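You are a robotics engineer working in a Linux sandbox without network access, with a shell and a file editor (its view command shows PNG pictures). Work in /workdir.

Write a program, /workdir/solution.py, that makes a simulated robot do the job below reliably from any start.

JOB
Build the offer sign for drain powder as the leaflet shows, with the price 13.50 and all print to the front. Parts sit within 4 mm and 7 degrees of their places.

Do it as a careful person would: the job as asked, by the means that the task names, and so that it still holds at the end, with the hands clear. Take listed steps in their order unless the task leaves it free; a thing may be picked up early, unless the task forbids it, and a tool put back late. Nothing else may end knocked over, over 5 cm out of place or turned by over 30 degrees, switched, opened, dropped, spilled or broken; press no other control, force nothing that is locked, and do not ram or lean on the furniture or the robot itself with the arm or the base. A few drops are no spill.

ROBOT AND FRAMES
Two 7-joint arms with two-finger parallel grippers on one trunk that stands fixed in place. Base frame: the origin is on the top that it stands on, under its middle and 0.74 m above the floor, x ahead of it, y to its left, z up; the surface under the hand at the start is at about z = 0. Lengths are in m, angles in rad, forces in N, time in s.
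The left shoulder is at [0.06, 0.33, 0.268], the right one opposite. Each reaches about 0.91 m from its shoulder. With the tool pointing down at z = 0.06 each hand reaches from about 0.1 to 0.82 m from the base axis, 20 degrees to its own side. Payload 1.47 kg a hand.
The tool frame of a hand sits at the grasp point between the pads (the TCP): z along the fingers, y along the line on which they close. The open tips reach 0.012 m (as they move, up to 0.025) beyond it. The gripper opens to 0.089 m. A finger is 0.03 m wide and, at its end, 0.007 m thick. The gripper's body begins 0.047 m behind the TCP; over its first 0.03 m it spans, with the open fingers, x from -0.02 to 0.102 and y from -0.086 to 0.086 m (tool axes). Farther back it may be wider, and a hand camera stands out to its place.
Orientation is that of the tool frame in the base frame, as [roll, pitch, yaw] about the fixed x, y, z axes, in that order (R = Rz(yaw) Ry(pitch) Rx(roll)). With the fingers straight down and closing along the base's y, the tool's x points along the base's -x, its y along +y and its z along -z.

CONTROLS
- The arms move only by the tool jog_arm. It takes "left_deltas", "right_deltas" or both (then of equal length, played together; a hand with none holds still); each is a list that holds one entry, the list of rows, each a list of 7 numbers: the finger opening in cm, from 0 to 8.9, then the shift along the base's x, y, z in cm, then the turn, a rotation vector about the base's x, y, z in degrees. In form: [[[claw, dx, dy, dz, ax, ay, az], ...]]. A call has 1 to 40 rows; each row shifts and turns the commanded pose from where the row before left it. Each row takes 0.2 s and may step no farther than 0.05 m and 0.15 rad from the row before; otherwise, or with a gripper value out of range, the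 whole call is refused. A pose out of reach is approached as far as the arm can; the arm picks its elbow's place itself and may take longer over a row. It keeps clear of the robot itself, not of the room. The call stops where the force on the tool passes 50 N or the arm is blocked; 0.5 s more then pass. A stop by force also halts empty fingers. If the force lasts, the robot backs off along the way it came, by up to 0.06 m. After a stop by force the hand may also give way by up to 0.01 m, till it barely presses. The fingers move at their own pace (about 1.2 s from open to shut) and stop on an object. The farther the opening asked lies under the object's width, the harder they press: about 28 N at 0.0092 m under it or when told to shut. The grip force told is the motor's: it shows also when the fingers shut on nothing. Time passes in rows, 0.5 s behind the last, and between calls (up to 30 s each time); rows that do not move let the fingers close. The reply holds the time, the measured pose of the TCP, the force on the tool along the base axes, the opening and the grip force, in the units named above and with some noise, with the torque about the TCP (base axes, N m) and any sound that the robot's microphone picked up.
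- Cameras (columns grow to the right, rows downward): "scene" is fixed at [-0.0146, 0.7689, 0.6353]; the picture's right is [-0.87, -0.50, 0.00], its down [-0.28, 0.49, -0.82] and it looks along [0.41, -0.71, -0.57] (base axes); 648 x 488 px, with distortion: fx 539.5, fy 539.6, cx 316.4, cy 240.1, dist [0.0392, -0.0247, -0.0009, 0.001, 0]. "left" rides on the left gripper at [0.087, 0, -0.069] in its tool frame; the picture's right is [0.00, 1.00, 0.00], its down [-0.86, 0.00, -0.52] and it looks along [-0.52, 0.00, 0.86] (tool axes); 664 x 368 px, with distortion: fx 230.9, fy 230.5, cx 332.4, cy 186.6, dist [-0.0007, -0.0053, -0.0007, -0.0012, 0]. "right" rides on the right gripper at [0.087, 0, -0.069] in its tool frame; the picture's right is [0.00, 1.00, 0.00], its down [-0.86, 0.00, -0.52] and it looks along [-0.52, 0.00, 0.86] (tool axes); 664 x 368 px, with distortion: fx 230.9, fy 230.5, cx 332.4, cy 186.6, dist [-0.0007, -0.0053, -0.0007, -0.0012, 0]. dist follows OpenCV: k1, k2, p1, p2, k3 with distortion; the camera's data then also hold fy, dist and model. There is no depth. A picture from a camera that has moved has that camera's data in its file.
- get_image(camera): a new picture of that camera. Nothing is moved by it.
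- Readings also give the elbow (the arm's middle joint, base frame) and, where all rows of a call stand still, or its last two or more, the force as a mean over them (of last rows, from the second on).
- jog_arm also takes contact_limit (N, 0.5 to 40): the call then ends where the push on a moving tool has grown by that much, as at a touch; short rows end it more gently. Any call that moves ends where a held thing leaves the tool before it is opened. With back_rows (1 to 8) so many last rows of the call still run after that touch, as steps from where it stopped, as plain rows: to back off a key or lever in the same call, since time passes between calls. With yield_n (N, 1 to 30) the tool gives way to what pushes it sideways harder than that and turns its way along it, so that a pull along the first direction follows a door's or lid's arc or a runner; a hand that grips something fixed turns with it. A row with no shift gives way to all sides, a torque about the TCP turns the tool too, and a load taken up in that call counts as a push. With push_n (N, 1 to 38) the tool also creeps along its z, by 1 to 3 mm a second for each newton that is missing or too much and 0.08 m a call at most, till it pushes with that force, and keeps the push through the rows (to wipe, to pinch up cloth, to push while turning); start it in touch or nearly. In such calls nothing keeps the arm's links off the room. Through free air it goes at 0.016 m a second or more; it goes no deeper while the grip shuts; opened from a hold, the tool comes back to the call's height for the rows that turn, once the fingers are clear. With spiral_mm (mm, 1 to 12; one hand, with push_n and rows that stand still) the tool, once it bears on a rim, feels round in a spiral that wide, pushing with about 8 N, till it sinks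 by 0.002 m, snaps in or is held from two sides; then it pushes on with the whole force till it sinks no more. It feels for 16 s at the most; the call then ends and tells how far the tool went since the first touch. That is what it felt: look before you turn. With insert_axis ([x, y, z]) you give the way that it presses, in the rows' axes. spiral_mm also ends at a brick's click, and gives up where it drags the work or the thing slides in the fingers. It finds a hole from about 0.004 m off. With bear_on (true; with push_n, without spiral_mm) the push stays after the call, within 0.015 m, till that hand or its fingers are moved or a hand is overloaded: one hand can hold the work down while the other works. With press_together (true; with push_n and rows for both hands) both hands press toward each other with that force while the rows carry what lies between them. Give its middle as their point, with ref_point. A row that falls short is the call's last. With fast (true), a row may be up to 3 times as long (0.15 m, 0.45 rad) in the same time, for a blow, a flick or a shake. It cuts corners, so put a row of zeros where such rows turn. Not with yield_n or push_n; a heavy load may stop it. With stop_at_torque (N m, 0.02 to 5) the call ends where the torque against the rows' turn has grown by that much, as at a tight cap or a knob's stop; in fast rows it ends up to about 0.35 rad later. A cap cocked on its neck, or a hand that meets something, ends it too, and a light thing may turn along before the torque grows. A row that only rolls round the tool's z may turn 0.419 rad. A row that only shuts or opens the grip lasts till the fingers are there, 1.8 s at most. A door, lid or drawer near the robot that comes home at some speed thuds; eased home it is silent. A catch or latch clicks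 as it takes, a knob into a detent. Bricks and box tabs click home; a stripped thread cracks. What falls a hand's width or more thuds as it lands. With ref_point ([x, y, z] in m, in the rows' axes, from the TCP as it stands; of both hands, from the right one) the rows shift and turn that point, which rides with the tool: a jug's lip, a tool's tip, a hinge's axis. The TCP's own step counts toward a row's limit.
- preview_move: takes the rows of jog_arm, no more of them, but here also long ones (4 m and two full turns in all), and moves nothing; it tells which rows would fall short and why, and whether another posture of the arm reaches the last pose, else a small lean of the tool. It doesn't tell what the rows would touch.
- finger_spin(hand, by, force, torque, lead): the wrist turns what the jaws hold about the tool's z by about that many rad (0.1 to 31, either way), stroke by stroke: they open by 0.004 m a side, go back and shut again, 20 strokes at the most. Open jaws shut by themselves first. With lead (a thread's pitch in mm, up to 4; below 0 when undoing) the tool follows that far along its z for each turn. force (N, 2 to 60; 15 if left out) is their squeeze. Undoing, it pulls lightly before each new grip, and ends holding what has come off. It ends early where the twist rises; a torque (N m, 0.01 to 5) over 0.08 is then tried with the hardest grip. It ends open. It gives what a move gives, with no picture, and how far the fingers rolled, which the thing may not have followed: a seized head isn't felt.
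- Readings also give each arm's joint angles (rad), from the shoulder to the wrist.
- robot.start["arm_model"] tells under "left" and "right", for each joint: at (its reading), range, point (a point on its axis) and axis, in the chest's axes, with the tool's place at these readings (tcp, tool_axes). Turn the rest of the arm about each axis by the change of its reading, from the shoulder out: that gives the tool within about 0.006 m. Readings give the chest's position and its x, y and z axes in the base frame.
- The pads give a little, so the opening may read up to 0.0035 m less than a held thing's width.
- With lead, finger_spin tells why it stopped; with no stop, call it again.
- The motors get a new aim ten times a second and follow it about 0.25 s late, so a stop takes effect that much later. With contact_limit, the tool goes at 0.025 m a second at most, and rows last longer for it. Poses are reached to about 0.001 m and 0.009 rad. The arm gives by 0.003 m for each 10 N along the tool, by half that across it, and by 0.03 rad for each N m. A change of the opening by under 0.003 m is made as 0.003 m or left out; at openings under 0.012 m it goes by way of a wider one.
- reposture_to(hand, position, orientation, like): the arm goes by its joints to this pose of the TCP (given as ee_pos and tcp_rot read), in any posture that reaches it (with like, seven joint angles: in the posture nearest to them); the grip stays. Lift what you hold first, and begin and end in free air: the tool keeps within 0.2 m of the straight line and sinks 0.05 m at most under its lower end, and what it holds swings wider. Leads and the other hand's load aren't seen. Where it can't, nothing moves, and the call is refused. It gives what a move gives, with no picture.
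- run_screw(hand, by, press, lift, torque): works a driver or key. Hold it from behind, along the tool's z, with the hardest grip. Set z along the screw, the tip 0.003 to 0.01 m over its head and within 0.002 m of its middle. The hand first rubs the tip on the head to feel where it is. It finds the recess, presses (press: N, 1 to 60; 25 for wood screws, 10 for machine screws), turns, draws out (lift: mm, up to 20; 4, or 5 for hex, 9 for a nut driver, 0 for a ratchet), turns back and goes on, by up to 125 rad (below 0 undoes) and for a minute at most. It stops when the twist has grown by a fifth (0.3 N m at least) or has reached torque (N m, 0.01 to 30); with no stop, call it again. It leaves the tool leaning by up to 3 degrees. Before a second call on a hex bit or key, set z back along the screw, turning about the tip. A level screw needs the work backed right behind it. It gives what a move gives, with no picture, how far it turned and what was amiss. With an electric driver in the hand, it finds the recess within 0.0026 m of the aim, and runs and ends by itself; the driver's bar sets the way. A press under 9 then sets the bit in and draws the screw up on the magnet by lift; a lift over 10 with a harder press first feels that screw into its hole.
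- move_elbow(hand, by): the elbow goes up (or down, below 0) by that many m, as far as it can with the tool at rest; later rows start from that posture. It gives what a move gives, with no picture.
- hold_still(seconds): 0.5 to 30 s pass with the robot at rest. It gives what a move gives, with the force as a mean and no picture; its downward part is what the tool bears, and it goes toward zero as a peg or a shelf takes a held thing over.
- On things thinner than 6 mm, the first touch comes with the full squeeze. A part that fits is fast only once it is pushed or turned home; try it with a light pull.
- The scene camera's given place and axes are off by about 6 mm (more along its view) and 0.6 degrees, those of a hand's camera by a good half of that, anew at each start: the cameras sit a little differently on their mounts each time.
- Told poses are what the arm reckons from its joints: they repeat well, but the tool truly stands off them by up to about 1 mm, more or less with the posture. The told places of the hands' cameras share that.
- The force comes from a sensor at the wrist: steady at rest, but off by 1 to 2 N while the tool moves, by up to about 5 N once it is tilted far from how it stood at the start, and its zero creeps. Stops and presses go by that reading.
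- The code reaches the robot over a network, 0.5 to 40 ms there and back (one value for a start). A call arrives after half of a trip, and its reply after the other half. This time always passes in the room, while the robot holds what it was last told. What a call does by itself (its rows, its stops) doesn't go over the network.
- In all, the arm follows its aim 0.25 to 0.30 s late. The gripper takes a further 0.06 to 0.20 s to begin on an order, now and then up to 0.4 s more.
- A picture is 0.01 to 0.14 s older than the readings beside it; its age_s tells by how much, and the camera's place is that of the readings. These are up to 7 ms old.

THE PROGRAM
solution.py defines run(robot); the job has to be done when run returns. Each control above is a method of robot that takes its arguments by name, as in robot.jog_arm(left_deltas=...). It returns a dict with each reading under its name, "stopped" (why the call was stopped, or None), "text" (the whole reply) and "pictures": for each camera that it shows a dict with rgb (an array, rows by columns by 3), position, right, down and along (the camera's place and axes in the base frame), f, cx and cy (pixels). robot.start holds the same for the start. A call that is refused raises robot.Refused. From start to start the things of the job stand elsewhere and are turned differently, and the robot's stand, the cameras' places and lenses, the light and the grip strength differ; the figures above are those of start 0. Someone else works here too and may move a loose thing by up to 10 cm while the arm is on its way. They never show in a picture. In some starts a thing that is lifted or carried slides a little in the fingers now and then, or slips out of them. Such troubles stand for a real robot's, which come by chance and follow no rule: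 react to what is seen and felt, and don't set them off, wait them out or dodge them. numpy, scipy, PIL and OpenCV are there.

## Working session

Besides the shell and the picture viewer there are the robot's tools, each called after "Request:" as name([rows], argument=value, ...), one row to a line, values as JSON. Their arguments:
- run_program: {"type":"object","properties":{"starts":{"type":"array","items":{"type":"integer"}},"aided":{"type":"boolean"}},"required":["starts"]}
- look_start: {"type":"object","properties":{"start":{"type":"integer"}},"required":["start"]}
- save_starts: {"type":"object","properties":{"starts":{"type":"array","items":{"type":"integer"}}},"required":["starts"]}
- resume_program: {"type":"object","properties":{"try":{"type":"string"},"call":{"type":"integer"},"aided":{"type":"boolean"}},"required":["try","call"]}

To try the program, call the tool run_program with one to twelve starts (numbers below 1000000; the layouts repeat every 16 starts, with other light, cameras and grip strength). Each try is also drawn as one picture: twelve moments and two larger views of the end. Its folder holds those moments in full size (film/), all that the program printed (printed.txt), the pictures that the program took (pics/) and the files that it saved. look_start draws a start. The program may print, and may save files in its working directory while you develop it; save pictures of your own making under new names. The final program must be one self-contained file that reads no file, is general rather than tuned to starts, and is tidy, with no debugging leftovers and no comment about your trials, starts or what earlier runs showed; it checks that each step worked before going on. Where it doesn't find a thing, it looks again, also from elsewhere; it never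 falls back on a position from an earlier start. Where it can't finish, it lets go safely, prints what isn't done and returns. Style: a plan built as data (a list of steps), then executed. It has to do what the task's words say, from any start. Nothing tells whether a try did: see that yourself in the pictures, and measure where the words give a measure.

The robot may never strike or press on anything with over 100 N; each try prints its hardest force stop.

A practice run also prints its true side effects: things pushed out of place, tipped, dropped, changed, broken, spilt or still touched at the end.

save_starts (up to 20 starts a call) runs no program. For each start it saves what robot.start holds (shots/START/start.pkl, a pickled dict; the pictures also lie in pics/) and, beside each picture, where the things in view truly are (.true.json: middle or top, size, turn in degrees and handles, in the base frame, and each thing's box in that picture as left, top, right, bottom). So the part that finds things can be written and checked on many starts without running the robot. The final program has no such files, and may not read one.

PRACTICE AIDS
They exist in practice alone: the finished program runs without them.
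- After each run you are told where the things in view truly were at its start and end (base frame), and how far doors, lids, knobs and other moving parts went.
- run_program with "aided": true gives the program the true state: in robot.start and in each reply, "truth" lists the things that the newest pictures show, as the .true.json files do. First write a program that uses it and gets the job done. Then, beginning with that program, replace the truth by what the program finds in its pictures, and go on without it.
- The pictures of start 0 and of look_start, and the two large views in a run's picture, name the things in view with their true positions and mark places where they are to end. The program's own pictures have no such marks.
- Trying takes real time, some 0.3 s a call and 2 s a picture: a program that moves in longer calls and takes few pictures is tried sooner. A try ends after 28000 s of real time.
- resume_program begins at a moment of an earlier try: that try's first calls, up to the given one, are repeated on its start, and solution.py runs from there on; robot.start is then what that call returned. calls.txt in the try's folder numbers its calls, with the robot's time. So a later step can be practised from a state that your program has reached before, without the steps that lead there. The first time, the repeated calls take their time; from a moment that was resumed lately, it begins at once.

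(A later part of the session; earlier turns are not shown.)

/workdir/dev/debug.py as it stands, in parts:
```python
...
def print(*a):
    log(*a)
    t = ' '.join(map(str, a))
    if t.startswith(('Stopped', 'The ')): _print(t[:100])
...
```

Request:
run_program(starts=[147,148,149,150,151,152,153,154,155,156,157,158], aided=false)

```text
start 147: the program ran to its end; ended at 604 s after 378 calls; force stops 0; side effects: none; picture: runs/055_start147/film.png
truly, at the start (base frame, m): sign post middle [0.19, 0.001, 0.066], turned -103.0 degrees; sign head middle [0.083, -0.14, 0.02], turned 59.0 degrees; figure one tile middle [0.471, 0.224, 0.038], turned -83.0 degrees; figure three tile middle [0.464, 0.278, 0.038], turned -83.0 degrees; figure five tile middle [0.391, 0.296, 0.038], turned -83.0 degrees; figure zero tile middle [0.412, 0.135, 0.038], turned -83.0 degrees; offer card middle [0.404, -0.41, 0.067], turned -76.0 degrees; drain powder card middle [0.315, -0.34, 0.036], turned -76.0 degrees; figure eight tile middle [0.398, 0.242, 0.038], turned -83.0 degrees; figure two tile middle [0.405, 0.188, 0.038], turned -83.0 degrees; figure seven tile middle [0.478, 0.171, 0.038], turned -83.0 degrees; leaflet middle [0.633, -0.156, 0.133], turned -97.0 degrees; figure holder middle [0.436, 0.22, 0.009], turned -83.0 degrees; sign base middle [0.32, -0.1, 0.021], turned -90.0 degrees; card holder middle [0.363, -0.39, 0.011], turned -76.0 degrees; post holder middle [0.19, 0.001, 0.015], turned -103.0 degrees
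truly, at the end (base frame, m): sign post middle [0.332, -0.1, 0.074], turned -90.0 degrees; sign head middle [0.332, -0.1, 0.134], turned -90.0 degrees; figure one tile middle [0.323, -0.037, 0.173], turned -90.0 degrees; figure three tile middle [0.323, -0.076, 0.173], turned -90.0 degrees; figure five tile middle [0.322, -0.124, 0.173], turned -90.0 degrees; figure zero tile middle [0.323, -0.163, 0.173], turned -90.0 degrees; offer card middle [0.339, -0.1, 0.2], turned -90.0 degrees; drain powder card middle [0.28, -0.1, 0.04], turned -90.0 degrees
Done: find the parts.
Done: fit the drain powder card.
Done: fit the post.
Done: fit the head.
Done: fit the figure 1.
Done: fit the figure 3.
Done: fit the figure 5.
Done: fit the figure 0.
Done: fit the offer card.
Done: check the sign.

start 148: the program ran to its end; ended at 646 s after 408 calls; force stops 0; side effects: none; picture: runs/055_start148/film.png
truly, at the start (base frame, m): sign post middle [0.198, 0.133, 0.066], turned -128.0 degrees; sign head middle [0.135, -0.16, 0.02], turned 100.0 degrees; figure one tile middle [0.438, 0.345, 0.038], turned -94.0 degrees; figure three tile middle [0.441, 0.399, 0.038], turned -94.0 degrees; figure five tile middle [0.374, 0.431, 0.038], turned -94.0 degrees; figure zero tile middle [0.362, 0.269, 0.038], turned -94.0 degrees; offer card middle [0.431, -0.22, 0.067], turned -104.0 degrees; drain powder card middle [0.385, -0.116, 0.036], turned -104.0 degrees; figure eight tile middle [0.37, 0.377, 0.038], turned -94.0 degrees; figure two tile middle [0.366, 0.323, 0.038], turned -94.0 degrees; figure holder middle [0.403, 0.348, 0.009], turned -94.0 degrees; figure seven tile middle [0.434, 0.291, 0.038], turned -94.0 degrees; sign base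 middle [0.32, 0.1, 0.021], turned -90.0 degrees; card holder middle [0.404, -0.182, 0.011], turned -104.0 degrees; floor cleaner card middle [0.356, -0.232, 0.036], turned -104.0 degrees; leaflet middle [0.634, 0.123, 0.133], turned -93.0 degrees
truly, at the end (base frame, m): sign post middle [0.332, 0.1, 0.074], turned -90.0 degrees; sign head middle [0.332, 0.1, 0.134], turned -90.0 degrees; figure one tile middle [0.323, 0.163, 0.173], turned -90.0 degrees; figure three tile middle [0.323, 0.124, 0.173], turned -90.0 degrees; figure five tile middle [0.323, 0.076, 0.173], turned -90.0 degrees; figure zero tile middle [0.323, 0.037, 0.173], turned -90.0 degrees; offer card middle [0.34, 0.101, 0.2], turned -90.0 degrees; drain powder card middle [0.28, 0.1, 0.04], turned -90.0 degrees
Done: find the parts.
Done: fit the drain powder card.
Done: fit the post.
Done: fit the head.
Done: fit the figure 1.
Done: fit the figure 3.
Done: fit the figure 5.
Done: fit the figure 0.
Done: fit the offer card.
Done: check the sign.

start 149: the program ran to its end; ended at 672 s after 435 calls; force stops 0; side effects: none; picture: runs/055_start149/film.png
truly, at the start (base frame, m): sign post middle [0.205, -0.056, 0.066], turned -94.0 degrees; sign head middle [0.216, -0.392, 0.02], turned -142.0 degrees; figure one tile middle [0.449, 0.063, 0.038], turned -107.0 degrees; figure three tile middle [0.465, 0.115, 0.038], turned -107.0 degrees; figure five tile middle [0.406, 0.161, 0.038], turned -107.0 degrees; figure zero tile middle [0.358, 0.007, 0.038], turned -107.0 degrees; offer card middle [0.434, -0.487, 0.067], turned -103.0 degrees; drain powder card middle [0.387, -0.383, 0.036], turned -103.0 degrees; figure two tile middle [0.374, 0.058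, 0.038], turned -107.0 degrees; figure eight tile middle [0.39, 0.11, 0.038], turned -107.0 degrees; figure seven tile middle [0.433, 0.012, 0.038], turned -107.0 degrees; figure holder middle [0.415, 0.074, 0.009], turned -107.0 degrees; post holder middle [0.205, -0.056, 0.015], turned -94.0 degrees; leaflet middle [0.631, -0.161, 0.133], turned -87.0 degrees; sign base middle [0.32, -0.15, 0.021], turned -90.0 degrees; card holder middle [0.407, -0.449, 0.011], turned -103.0 degrees
truly, at the end (base frame, m): sign post middle [0.332, -0.15, 0.074], turned 90.0 degrees; sign head middle [0.332, -0.15, 0.134], turned -90.0 degrees; figure one tile middle [0.323, -0.087, 0.173], turned -90.0 degrees; figure three tile middle [0.322, -0.126, 0.173], turned -90.0 degrees; figure five tile middle [0.322, -0.174, 0.173], turned -90.0 degrees; figure zero tile middle [0.323, -0.213, 0.173], turned -90.0 degrees; offer card middle [0.344, -0.15, 0.2], turned -90.0 degrees; drain powder card middle [0.28, -0.15, 0.04], turned -90.0 degrees
Done: find the parts.
Done: fit the drain powder card.
Done: fit the post.
Done: fit the head.
Done: fit the figure 1.
Done: fit the figure 3.
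Done: fit the figure 5.
Done: fit the figure 0.
Done: fit the offer card.
Done: check the sign.

start 150: the program ran to its end; ended at 650 s after 408 calls; force stops 0; side effects: none; picture: runs/055_start150/film.png
truly, at the start (base frame, m): sign post middle [0.192, 0.198, 0.066], turned -99.0 degrees; sign head middle [0.121, -0.222, 0.02], turned 176.0 degrees; figure one tile middle [0.368, 0.354, 0.038], turned -85.0 degrees; figure three tile middle [0.363, 0.408, 0.038], turned -85.0 degrees; figure five tile middle [0.291, 0.428, 0.038], turned -85.0 degrees; figure zero tile middle [0.306, 0.267, 0.038], turned -85.0 degrees; offer card middle [0.387, -0.245, 0.067], turned -97.0 degrees; drain powder card middle [0.329, -0.147, 0.036], turned -97.0 degrees; leaflet middle [0.553, 0.093, 0.133], turned -94.0 degrees; sign base middle [0.27, 0.05, 0.021], turned -90.0 degrees; figure eight tile middle [0.296, 0.374, 0.038], turned -85.0 degrees; figure seven tile middle [0.373, 0.3, 0.038], turned -85.0 degrees; card holder middle [0.356, -0.21, 0.011], turned -97.0 degrees; figure holder middle [0.333, 0.351, 0.009], turned -85.0 degrees; post holder middle [0.192, 0.198, 0.015], turned -99.0 degrees; figure two tile middle [0.301, 0.321, 0.038], turned -85.0 degrees
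truly, at the end (base frame, m): sign post middle [0.282, 0.05, 0.074], turned 90.0 degrees; sign head middle [0.282, 0.05, 0.134], turned -90.0 degrees; figure one tile middle [0.273, 0.114, 0.173], turned -90.0 degrees; figure three tile middle [0.273, 0.074, 0.173], turned -90.0 degrees; figure five tile middle [0.273, 0.026, 0.173], turned -90.0 degrees; figure zero tile middle [0.273, -0.013, 0.173], turned -90.0 degrees; offer card middle [0.29, 0.051, 0.2], turned -90.0 degrees; drain powder card middle [0.229, 0.05, 0.04], turned -90.0 degrees
Done: find the parts.
Done: fit the drain powder card.
Done: fit the post.
Done: fit the head.
Done: fit the figure 1.
Done: fit the figure 3.
Done: fit the figure 5.
Done: fit the figure 0.
Done: fit the offer card.
Done: check the sign.

start 151: the program ran to its end; ended at 668 s after 401 calls; force stops 0; side effects: none; picture: runs/055_start151/film.png
truly, at the start (base frame, m): sign post middle [0.224, 0.104, 0.066], turned -102.0 degrees; sign head middle [0.035, -0.148, 0.02], turned 52.0 degrees; figure one tile middle [0.402, 0.175, 0.038], turned -108.0 degrees; figure three tile middle [0.419, 0.226, 0.038], turned -108.0 degrees; figure five tile middle [0.361, 0.274, 0.038], turned -108.0 degrees; figure zero tile middle [0.311, 0.119, 0.038], turned -108.0 degrees; offer card middle [0.329, -0.341, 0.067], turned -103.0 degrees; drain powder card middle [0.28, -0.237, 0.036], turned -103.0 degrees; figure eight tile middle [0.344, 0.222, 0.038], turned -108.0 degrees; figure two tile middle [0.327, 0.171, 0.038], turned -108.0 degrees; figure seven tile middle [0.386, 0.124, 0.038], turned -108.0 degrees; leaflet middle [0.61, -0.041, 0.133], turned -94.0 degrees; figure holder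 middle [0.369, 0.186, 0.009], turned -108.0 degrees; sign base middle [0.27, -0.05, 0.021], turned -90.0 degrees; card holder middle [0.301, -0.304, 0.011], turned -103.0 degrees; post holder middle [0.224, 0.104, 0.015], turned -102.0 degrees
truly, at the end (base frame, m): sign post middle [0.282, -0.05, 0.074], turned 90.0 degrees; sign head middle [0.282, -0.05, 0.134], turned -90.0 degrees; figure one tile middle [0.273, 0.013, 0.173], turned -90.0 degrees; figure three tile middle [0.273, -0.026, 0.173], turned -90.0 degrees; figure five tile middle [0.273, -0.074, 0.173], turned -91.0 degrees; figure zero tile middle [0.273, -0.113, 0.173], turned -90.0 degrees; offer card middle [0.289, -0.049, 0.2], turned -90.0 degrees; drain powder card middle [0.23, -0.05, 0.04], turned -90.0 degrees
Done: find the parts.
Done: fit the drain powder card.
Done: fit the post.
Done: fit the head.
Done: fit the figure 1.
Done: fit the figure 3.
Done: fit the figure 5.
Done: fit the figure 0.
Done: fit the offer card.
Done: check the sign.

start 152: the program ran to its end; ended at 695 s after 427 calls; force stops 0; side effects: none; picture: runs/055_start152/film.png
truly, at the start (base frame, m): sign post middle [0.188, 0.201, 0.066], turned -97.0 degrees; sign head middle [0.083, -0.141, 0.02], turned 11.0 degrees; figure one tile middle [0.366, 0.261, 0.038], turned -88.0 degrees; figure three tile middle [0.364, 0.315, 0.038], turned -88.0 degrees; figure five tile middle [0.293, 0.339, 0.038], turned -88.0 degrees; figure zero tile middle [0.299, 0.177, 0.038], turned -88.0 degrees; offer card middle [0.335, -0.263, 0.067], turned -106.0 degrees; drain powder card middle [0.292, -0.157, 0.036], turned -106.0 degrees; leaflet middle [0.51, 0.058, 0.133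], turned -91.0 degrees; figure eight tile middle [0.295, 0.285, 0.038], turned -88.0 degrees; figure two tile middle [0.297, 0.231, 0.038], turned -88.0 degrees; figure holder middle [0.331, 0.26, 0.009], turned -88.0 degrees; figure seven tile middle [0.368, 0.207, 0.038], turned -88.0 degrees; post holder middle [0.188, 0.201, 0.015], turned -97.0 degrees; card holder middle [0.309, -0.225, 0.011], turned -106.0 degrees; sign base middle [0.22, 0.05, 0.021], turned -90.0 degrees
truly, at the end (base frame, m): sign post middle [0.232, 0.05, 0.074], turned -90.0 degrees; sign head middle [0.232, 0.05, 0.134], turned -90.0 degrees; figure one tile middle [0.223, 0.113, 0.173], turned -90.0 degrees; figure three tile middle [0.223, 0.074, 0.173], turned -90.0 degrees; figure five tile middle [0.223, 0.026, 0.173], turned -90.0 degrees; figure zero tile middle [0.223, -0.013, 0.173], turned -90.0 degrees; offer card middle [0.239, 0.05, 0.2], turned -90.0 degrees; drain powder card middle [0.179, 0.05, 0.04], turned -90.0 degrees
Done: find the parts.
Done: fit the drain powder card.
Done: fit the post.
Done: fit the head.
Done: fit the figure 1.
Done: fit the figure 3.
Done: fit the figure 5.
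Done: fit the figure 0.
Done: fit the offer card.
Done: check the sign.

start 153: the program ran to its end; ended at 663 s after 425 calls; force stops 0; side effects: none; picture: runs/055_start153/film.png
truly, at the start (base frame, m): sign post middle [0.155, 0.059, 0.066], turned -72.0 degrees; sign head middle [0.149, -0.103, 0.02], turned 93.0 degrees; figure one tile middle [0.353, 0.316, 0.038], turned -103.0 degrees; figure three tile middle [0.365, 0.368, 0.038], turned -103.0 degrees; figure five tile middle [0.304, 0.411, 0.038], turned -103.0 degrees; figure zero tile middle [0.266, 0.253, 0.038], turned -103.0 degrees; offer card middle [0.463, -0.264, 0.067], turned -86.0 degrees; drain powder card middle [0.388, -0.179, 0.036], turned -86.0 degrees; leaflet middle [0.646, 0.114, 0.133], turned -91.0 degrees; sign base middle [0.32, 0.0, 0.021], turned -90.0 degrees; card holder middle [0.426, -0.237, 0.011], turned -86.0 degrees; floor cleaner card middle [0.396, -0.299, 0.036], turned -86.0 degrees; figure seven tile middle [0.34, 0.263, 0.038], turned -103.0 degrees; post holder middle [0.155, 0.059, 0.015], turned -72.0 degrees; figure eight tile middle [0.291, 0.358, 0.038], turned -103.0 degrees
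truly, at the end (base frame, m): sign post middle [0.332, 0.0, 0.074], turned 90.0 degrees; sign head middle [0.332, 0.0, 0.134], turned -90.0 degrees; figure one tile middle [0.323, 0.063, 0.173], turned -90.0 degrees; figure three tile middle [0.323, 0.024, 0.173], turned -90.0 degrees; figure five tile middle [0.324, -0.024, 0.173], turned -90.0 degrees; figure zero tile middle [0.324, -0.063, 0.173], turned -90.0 degrees; offer card middle [0.345, 0.0, 0.2], turned -90.0 degrees; drain powder card middle [0.28, 0.0, 0.04], turned -90.0 degrees
Done: find the parts.
While fitting the drain powder card: the drain powder card has left the fingers.
Done: fit the drain powder card.
Done: fit the post.
Done: fit the head.
Done: fit the figure 1.
Done: fit the figure 3.
Done: fit the figure 5.
While fitting the figure 0: the figure 0 slid in the fingers as it was lifted.
Done: fit the figure 0.
Done: fit the offer card.
Done: check the sign.

start 154: the program ran to its end; ended at 627 s after 397 calls; force stops 0; side effects: none; picture: runs/055_start154/film.png
truly, at the start (base frame, m): sign post middle [0.237, 0.15, 0.066], turned -62.0 degrees; sign head middle [0.181, -0.198, 0.02], turned 105.0 degrees; figure one tile middle [0.44, 0.294, 0.038], turned -72.0 degrees; figure three tile middle [0.424, 0.346, 0.038], turned -72.0 degrees; figure five tile middle [0.349, 0.35, 0.038], turned -72.0 degrees; figure zero tile middle [0.399, 0.196, 0.038], turned -72.0 degrees; offer card middle [0.42, -0.27, 0.067], turned -106.0 degrees; drain powder card middle [0.378, -0.164, 0.036], turned -106.0 degrees; leaflet middle [0.653, 0.072, 0.133], turned -81.0 degrees; sign base middle [0.32, 0.0, 0.021], turned -90.0 degrees; figure eight tile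 middle [0.365, 0.298, 0.038], turned -72.0 degrees; figure two tile middle [0.382, 0.247, 0.038], turned -72.0 degrees; figure seven tile middle [0.457, 0.243, 0.038], turned -72.0 degrees; card holder middle [0.395, -0.231, 0.011], turned -106.0 degrees; figure holder middle [0.407, 0.283, 0.009], turned -72.0 degrees; floor cleaner card middle [0.344, -0.279, 0.036], turned -106.0 degrees
truly, at the end (base frame, m): sign post middle [0.332, 0.0, 0.074], turned 90.0 degrees; sign head middle [0.332, 0.0, 0.134], turned -90.0 degrees; figure one tile middle [0.323, 0.063, 0.173], turned -90.0 degrees; figure three tile middle [0.323, 0.024, 0.173], turned -90.0 degrees; figure five tile middle [0.323, -0.024, 0.173], turned -90.0 degrees; figure zero tile middle [0.323, -0.063, 0.173], turned -90.0 degrees; offer card middle [0.34, 0.0, 0.2], turned -90.0 degrees; drain powder card middle [0.279, 0.0, 0.04], turned -90.0 degrees
Done: find the parts.
Done: fit the drain powder card.
Done: fit the post.
Done: fit the head.
Done: fit the figure 1.
Done: fit the figure 3.
Done: fit the figure 5.
Done: fit the figure 0.
Done: fit the offer card.
Done: check the sign.

start 155: the program ran to its end; ended at 729 s after 464 calls; force stops 0; side effects: none; picture: runs/055_start155/film.png
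truly, at the start (base frame, m): sign post middle [0.119, -0.008, 0.066], turned -74.0 degrees; sign head middle [0.208, -0.347, 0.02], turned 71.0 degrees; figure one tile middle [0.301, 0.159, 0.038], turned -85.0 degrees; figure three tile middle [0.296, 0.213, 0.038], turned -85.0 degrees; figure five tile middle [0.224, 0.234, 0.038], turned -85.0 degrees; figure zero tile middle [0.238, 0.073, 0.038], turned -85.0 degrees; offer card middle [0.387, -0.406, 0.067], turned -93.0 degrees; drain powder card middle [0.323, -0.312, 0.036], turned -93.0 degrees; leaflet middle [0.596, -0.197, 0.133], turned -82.0 degrees; figure seven tile middle [0.305, 0.106, 0.038], turned -85.0 degrees; sign base middle [0.27, -0.15, 0.021], turned -90.0 degrees; card holder middle [0.354, -0.374, 0.011], turned -93.0 degrees; figure holder middle [0.266, 0.156, 0.009], turned -85.0 degrees; figure two tile middle [0.233, 0.126, 0.038], turned -85.0 degrees; figure eight tile middle [0.228, 0.18, 0.038], turned -85.0 degrees; floor cleaner card middle [0.316, -0.432, 0.036], turned -93.0 degrees
truly, at the end (base frame, m): sign post middle [0.282, -0.15, 0.074], turned 90.0 degrees; sign head middle [0.282, -0.15, 0.134], turned -90.0 degrees; figure one tile middle [0.273, -0.087, 0.173], turned -90.0 degrees; figure three tile middle [0.273, -0.126, 0.173], turned -90.0 degrees; figure five tile middle [0.273, -0.174, 0.173], turned -90.0 degrees; figure zero tile middle [0.273, -0.213, 0.173], turned -90.0 degrees; offer card middle [0.29, -0.149, 0.2], turned -90.0 degrees; drain powder card middle [0.23, -0.15, 0.04], turned -90.0 degrees
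Done: find the parts.
While fitting the drain powder card: the drain powder card slid in the fingers as it was lifted.
Done: fit the drain powder card.
Done: fit the post.
Done: fit the head.
Done: fit the figure 1.
Done: fit the figure 3.
Done: fit the figure 5.
Done: fit the figure 0.
Done: fit the offer card.
Done: check the sign.

start 156: the program ran to its end; ended at 1351 s after 853 calls; force stops 0; side effects: none; picture: runs/055_start156/film.png
truly, at the start (base frame, m): sign post middle [0.18, 0.173, 0.066], turned -99.0 degrees; sign head middle [0.175, -0.185, 0.02], turned 166.0 degrees; figure one tile middle [0.422, 0.398, 0.038], turned -72.0 degrees; figure three tile middle [0.405, 0.45, 0.038], turned -72.0 degrees; figure five tile middle [0.33, 0.453, 0.038], turned -72.0 degrees; figure zero tile middle [0.381, 0.299, 0.038], turned -72.0 degrees; offer card middle [0.486, -0.21, 0.067], turned -86.0 degrees; drain powder card middle [0.41, -0.124, 0.036], turned -86.0 degrees; leaflet middle [0.658, 0.032, 0.133], turned -87.0 degrees; figure eight tile middle [0.347, 0.402, 0.038], turned -72.0 degrees; sign base middle [0.32, 0.1, 0.021], turned -90.0 degrees; figure two tile middle [0.364, 0.351, 0.038], turned -72.0 degrees; card holder middle [0.449, -0.182, 0.011], turned -86.0 degrees; figure seven tile middle [0.439, 0.347, 0.038], turned -72.0 degrees; figure holder middle [0.389, 0.387, 0.009], turned -72.0 degrees; floor cleaner card middle [0.418, -0.244, 0.036], turned -86.0 degrees
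truly, at the end (base frame, m): sign post middle [0.332, 0.1, 0.074], turned -90.0 degrees; sign head middle [0.332, 0.1, 0.134], turned -90.0 degrees; figure one tile middle [0.323, 0.163, 0.173], turned -90.0 degrees; figure three tile middle [0.323, 0.124, 0.173], turned -90.0 degrees; figure five tile middle [0.323, 0.076, 0.173], turned -90.0 degrees; figure zero tile middle [0.323, 0.037, 0.173], turned -90.0 degrees; offer card middle [0.339, 0.1, 0.2], turned -90.0 degrees; drain powder card middle [0.279, 0.1, 0.04], turned -90.0 degrees
Done: find the parts.
Done: fit the drain powder card.
Done: fit the post.
Done: fit the head.
Done: fit the figure 1.
Done: fit the figure 3.
Done: fit the figure 5.
While fitting the figure 0: the left hand was stopped: stopped in row 2 (left hand): the held thing left the tool; the commanded pose is now the measured one.
Done: fit the figure 0.
Done: fit the offer card.
Done: check the sign.

start 157: the program ran to its end; ended at 745 s after 460 calls; force stops 0; side effects: none; picture: runs/055_start157/film.png
truly, at the start (base frame, m): sign post middle [0.209, -0.063, 0.066], turned -88.0 degrees; sign head middle [0.109, -0.514, 0.02], turned -10.0 degrees; figure one tile middle [0.412, 0.077, 0.038], turned -75.0 degrees; figure three tile middle [0.398, 0.13, 0.038], turned -75.0 degrees; figure five tile middle [0.324, 0.137, 0.038], turned -75.0 degrees; figure zero tile middle [0.366, -0.019, 0.038], turned -75.0 degrees; offer card middle [0.446, -0.518, 0.067], turned -95.0 degrees; drain powder card middle [0.385, -0.422, 0.036], turned -95.0 degrees; leaflet middle [0.59, -0.305, 0.133], turned -91.0 degrees; card holder middle [0.414, -0.485, 0.011], turned -95.0 degrees; floor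 cleaner card middle [0.373, -0.541, 0.036], turned -95.0 degrees; figure seven tile middle [0.427, 0.025, 0.038], turned -75.0 degrees; figure two tile middle [0.352, 0.033, 0.038], turned -75.0 degrees; figure eight tile middle [0.338, 0.085, 0.038], turned -75.0 degrees; figure holder middle [0.379, 0.068, 0.009], turned -75.0 degrees; sign base middle [0.32, -0.2, 0.021], turned -90.0 degrees
truly, at the end (base frame, m): sign post middle [0.332, -0.2, 0.074], turned 90.0 degrees; sign head middle [0.332, -0.2, 0.134], turned -90.0 degrees; figure one tile middle [0.323, -0.137, 0.173], turned -90.0 degrees; figure three tile middle [0.323, -0.176, 0.173], turned -90.0 degrees; figure five tile middle [0.323, -0.224, 0.173], turned -90.0 degrees; figure zero tile middle [0.323, -0.263, 0.173], turned -90.0 degrees; offer card middle [0.339, -0.2, 0.2], turned -90.0 degrees; drain powder card middle [0.279, -0.2, 0.04], turned -90.0 degrees
Done: find the parts.
Done: fit the drain powder card.
Done: fit the post.
While fitting the head: the right hand was stopped: stopped in row 5 (right hand): the held thing left the tool; the commanded pose is now the measured one.
Done: fit the head.
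Done: fit the figure 1.
Done: fit the figure 3.
Done: fit the figure 5.
While fitting the figure 0: the figure 0 slid in the fingers as it was lifted.
Done: fit the figure 0.
Done: fit the offer card.
Done: check the sign.

start 158: the program ran to its end; ended at 973 s after 596 calls; force stops 0; side effects: none; picture: runs/055_start158/film.png
truly, at the start (base frame, m): sign post middle [0.165, 0.188, 0.066], turned -90.0 degrees; sign head middle [0.494, -0.15, 0.02], turned 91.0 degrees; figure one tile middle [0.306, 0.389, 0.038], turned -77.0 degrees; figure three tile middle [0.293, 0.441, 0.038], turned -77.0 degrees; figure zero tile middle [0.256, 0.294, 0.038], turned -77.0 degrees; offer card middle [0.416, -0.247, 0.067], turned -79.0 degrees; drain powder card middle [0.33, -0.172, 0.036], turned -79.0 degrees; leaflet middle [0.656, 0.108, 0.133], turned -95.0 degrees; figure seven tile middle [0.318, 0.336, 0.038], turned -77.0 degrees; sign base middle [0.32, 0.05, 0.021], turned -90.0 degrees; figure holder middle [0.272, 0.381, 0.009], turned -77.0 degrees; post holder middle [0.165, 0.188, 0.015], turned -90.0 degrees; card holder middle [0.376, -0.224, 0.011], turned -79.0 degrees
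truly, at the end (base frame, m): sign post middle [0.332, 0.05, 0.074], turned -90.0 degrees; sign head middle [0.332, 0.05, 0.134], turned -90.0 degrees; figure one tile middle [0.323, 0.113, 0.173], turned -90.0 degrees; figure three tile middle [0.323, 0.074, 0.173], turned -90.0 degrees; figure five tile middle [0.323, 0.026, 0.173], turned -90.0 degrees; figure zero tile middle [0.323, -0.013, 0.173], turned -90.0 degrees; offer card middle [0.342, 0.05, 0.2], turned -90.0 degrees; drain powder card middle [0.28, 0.05, 0.04], turned -90.0 degrees
Done: find the parts.
Done: fit the drain powder card.
Done: fit the post.
While fitting the head: the head slid in the fingers as it was lifted.
Done: fit the head.
Done: fit the figure 1.
Done: fit the figure 3.
While fitting the figure 5: the left arm was stopped: stopped (left hand): the held thing left the tool; the commanded pose is now the measured one.
Done: fit the figure 5.
Done: fit the figure 0.
Done: fit the offer card.
Done: check the sign.
```

```bash
cd /workdir; python3 - <<'EOF'
import cv2,numpy as np
ims=[]
for s in range(147,159):
    f=cv2.imread(f'runs/055_start{s}/film.png'); im=f[600:1000,54:586].copy()
    cv2.putText(im,str(s),(5,390),0,.8,(0,0,255),2); ims.append(im)
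print(f.shape)
cv2.imwrite('a.png',np.vstack([np.hstack(ims[i:i+3]) for i in range(0,12,3)]))
EOF
ls runs/055_start156 runs/055_start156/film; ls runs/055_start156/pics | tail -4; cmp solution.py dev/old9/solution.py && cmp solution.py runs/055_start147/solution.py && echo same
```

```text
(1000, 1280, 3)
runs/055_start156:
calls.txt
film
film.png
pics
printed.txt
solution.py

runs/055_start156/film:
00_0s.png
01_50s.png
02_97s.png
03_172s.png
04_238s.png
05_329s.png
06_461s.png
07_638s.png
08_880s.png
09_1039s.png
10_1216s.png
11_1351s.png
896_left.json
896_left.png
901_left.json
901_left.png
same
```

View /workdir/a.png

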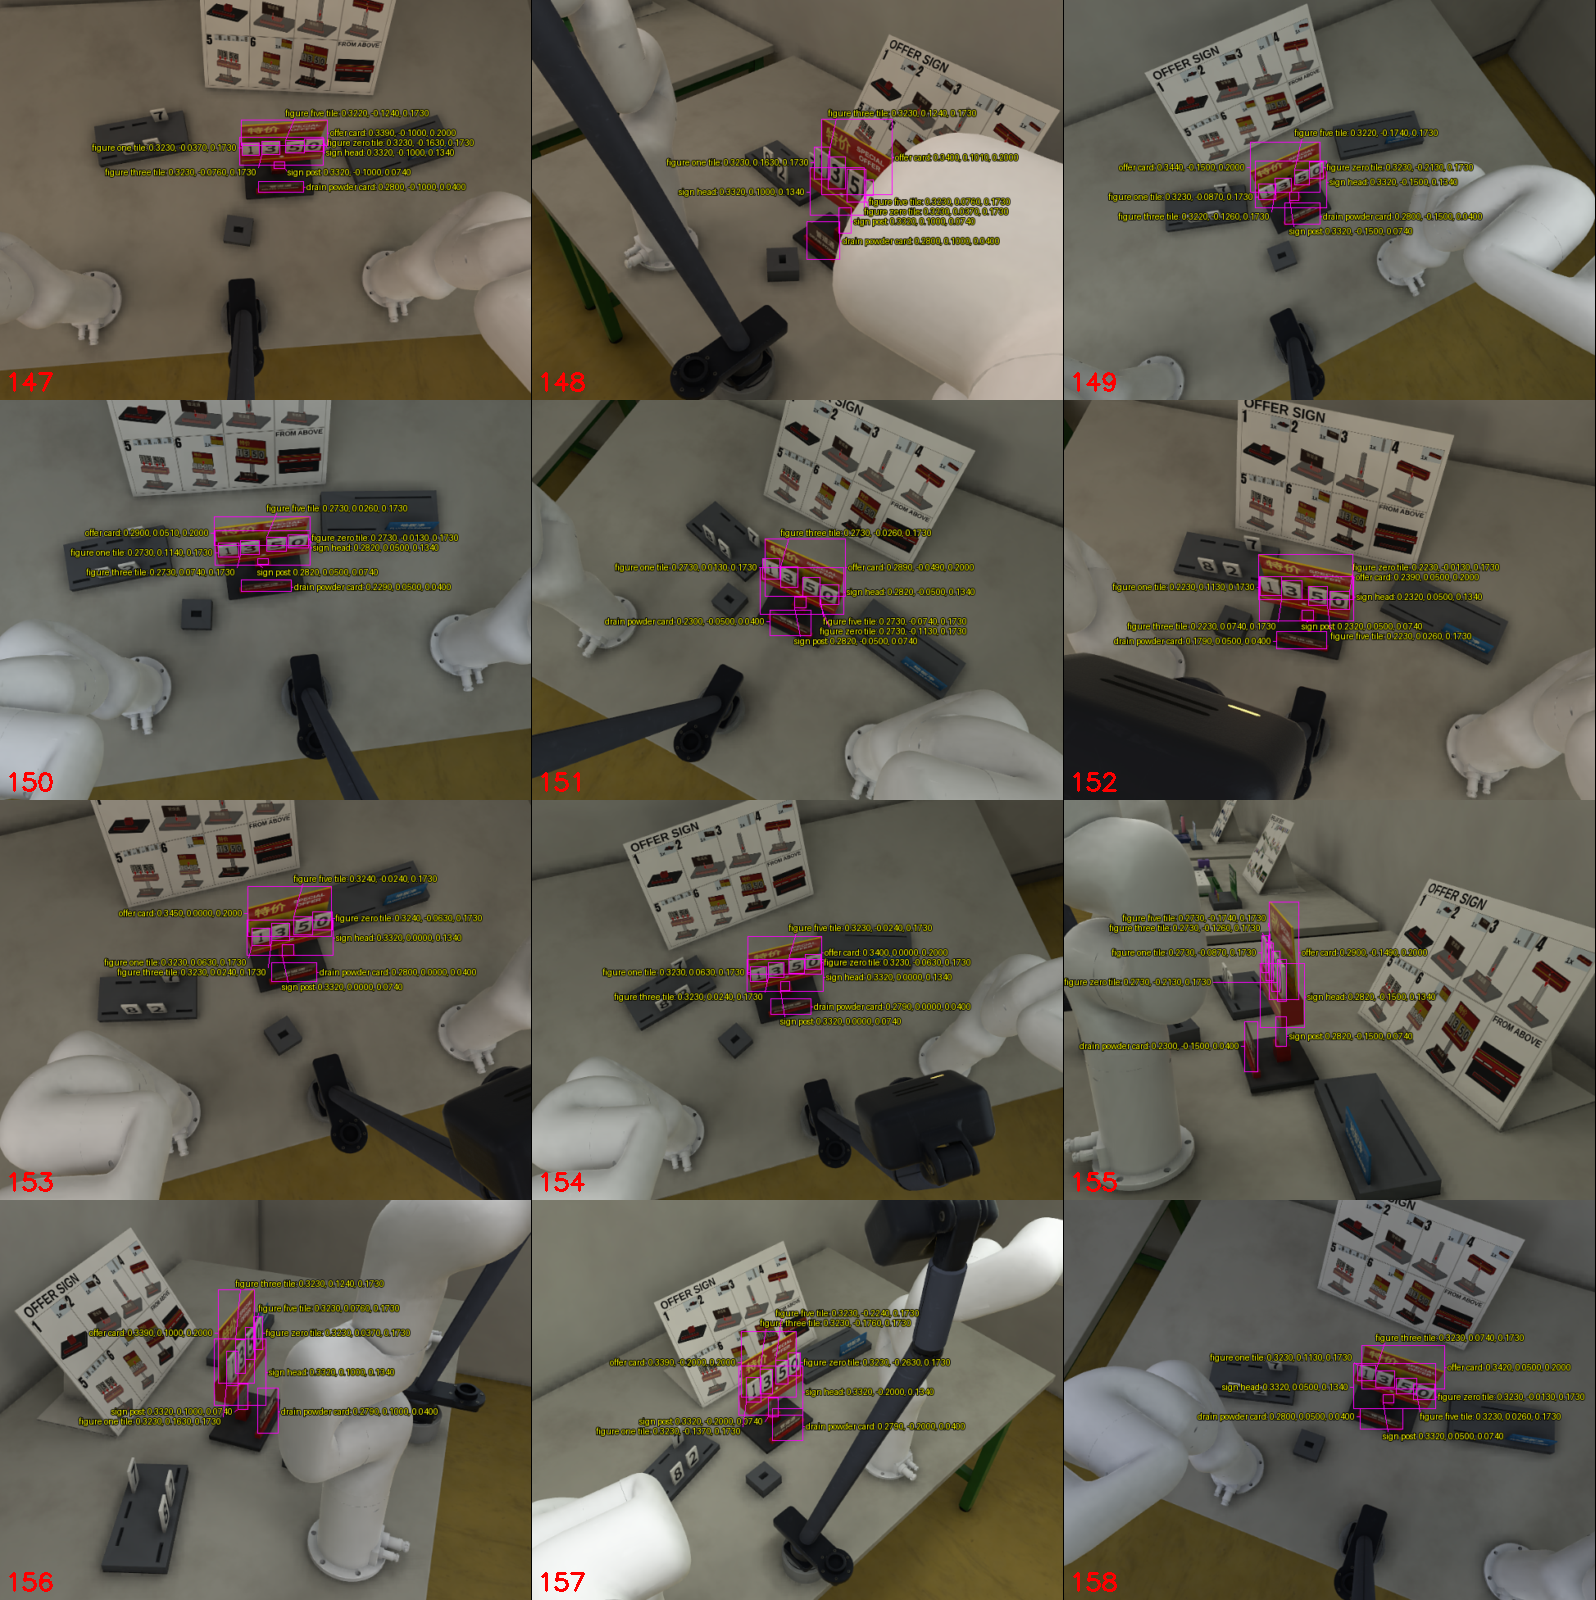

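```bash
cd /workdir; python3 - <<'EOF'
import cv2,numpy as np,glob,os
ims=[]
for s in range(147,159):
    fs=sorted(glob.glob(f'runs/055_start{s}/pics/*.png'),key=lambda f:int(os.path.basename(f).split('_')[0]))
    im=cv2.imread(fs[-1])[::-1,::-1][20:368,182:482]
    im=cv2.resize(np.clip(im*1.25,0,255).astype(np.uint8),None,fx=1.3,fy=1.3,interpolation=cv2.INTER_CUBIC)
    cv2.putText(im,str(s),(5,440),0,.8,(0,0,255),2); ims.append(im)
cv2.imwrite('a.png',np.vstack([np.hstack(ims[i:i+4]) for i in range(0,12,4)]))
EOF
```

```text
(no output)
```

View /workdir/a.png

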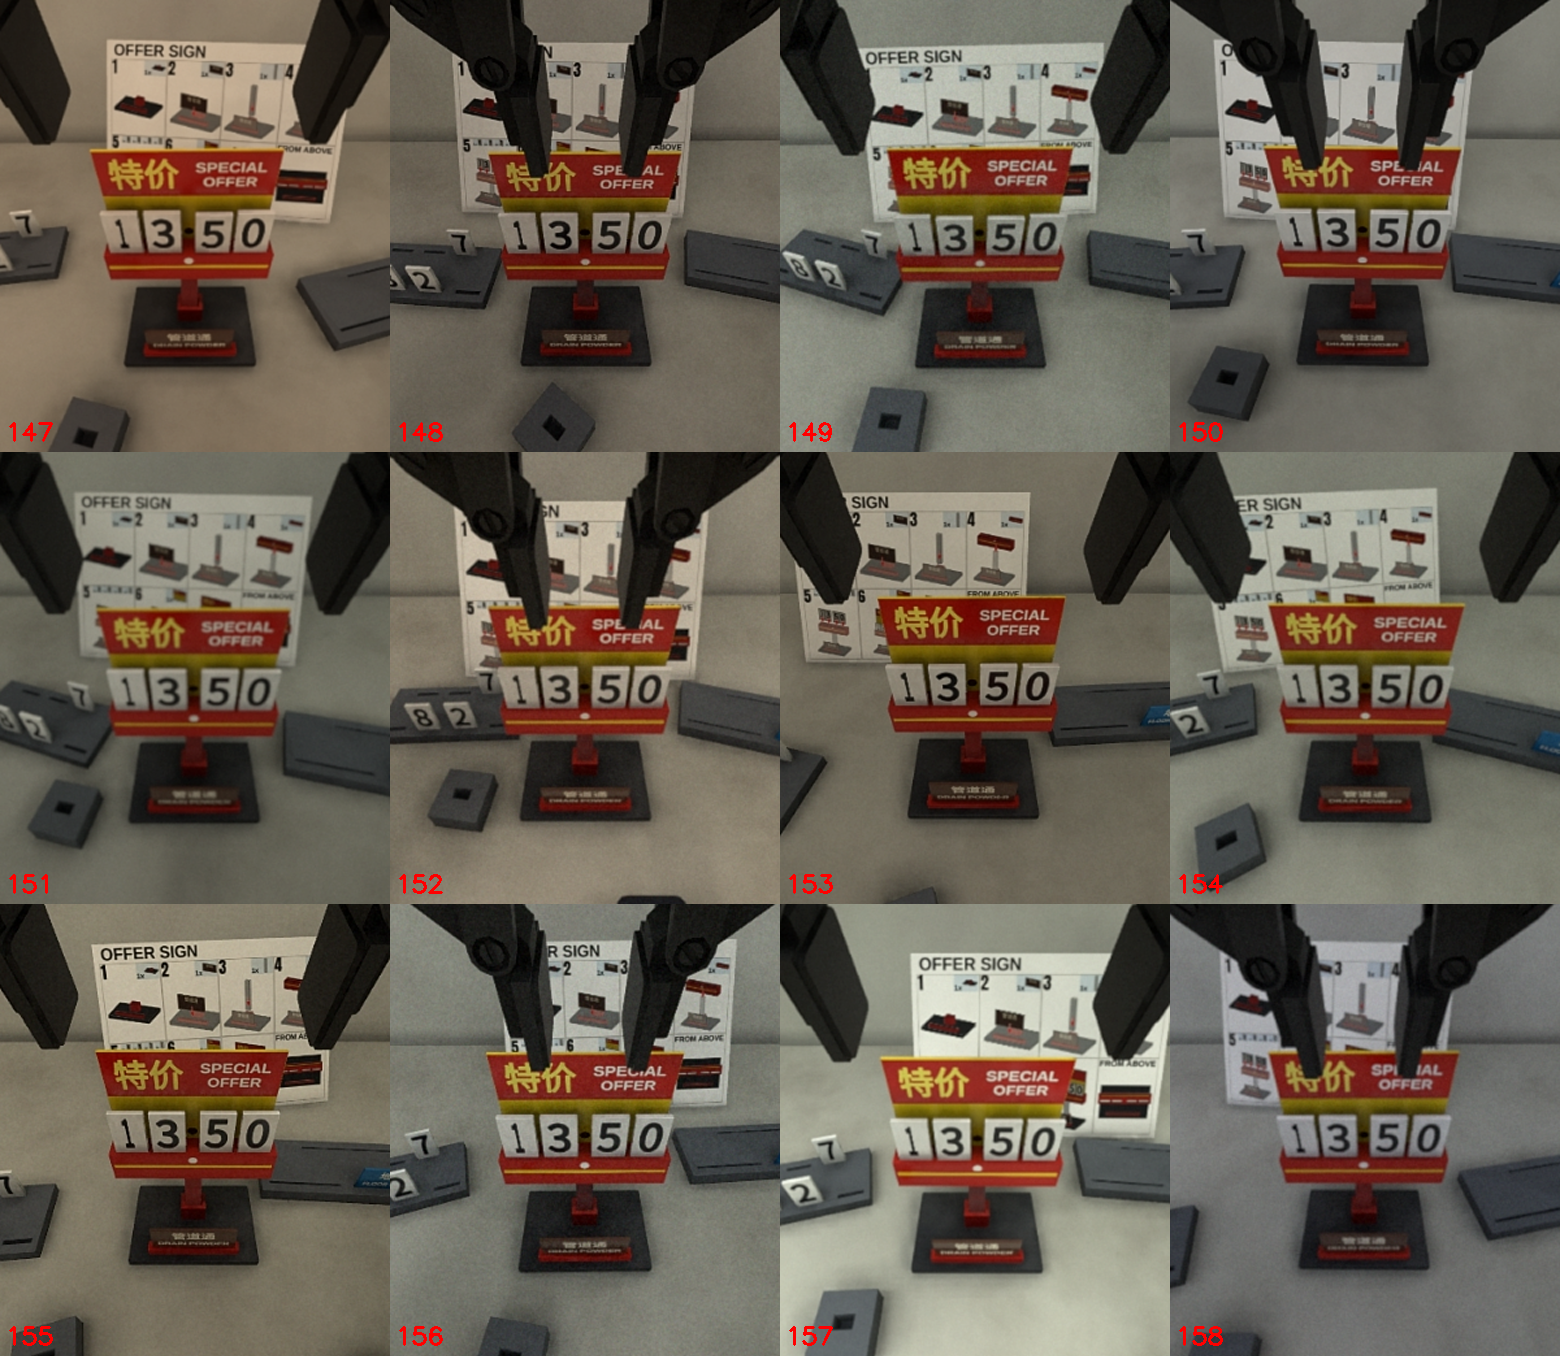

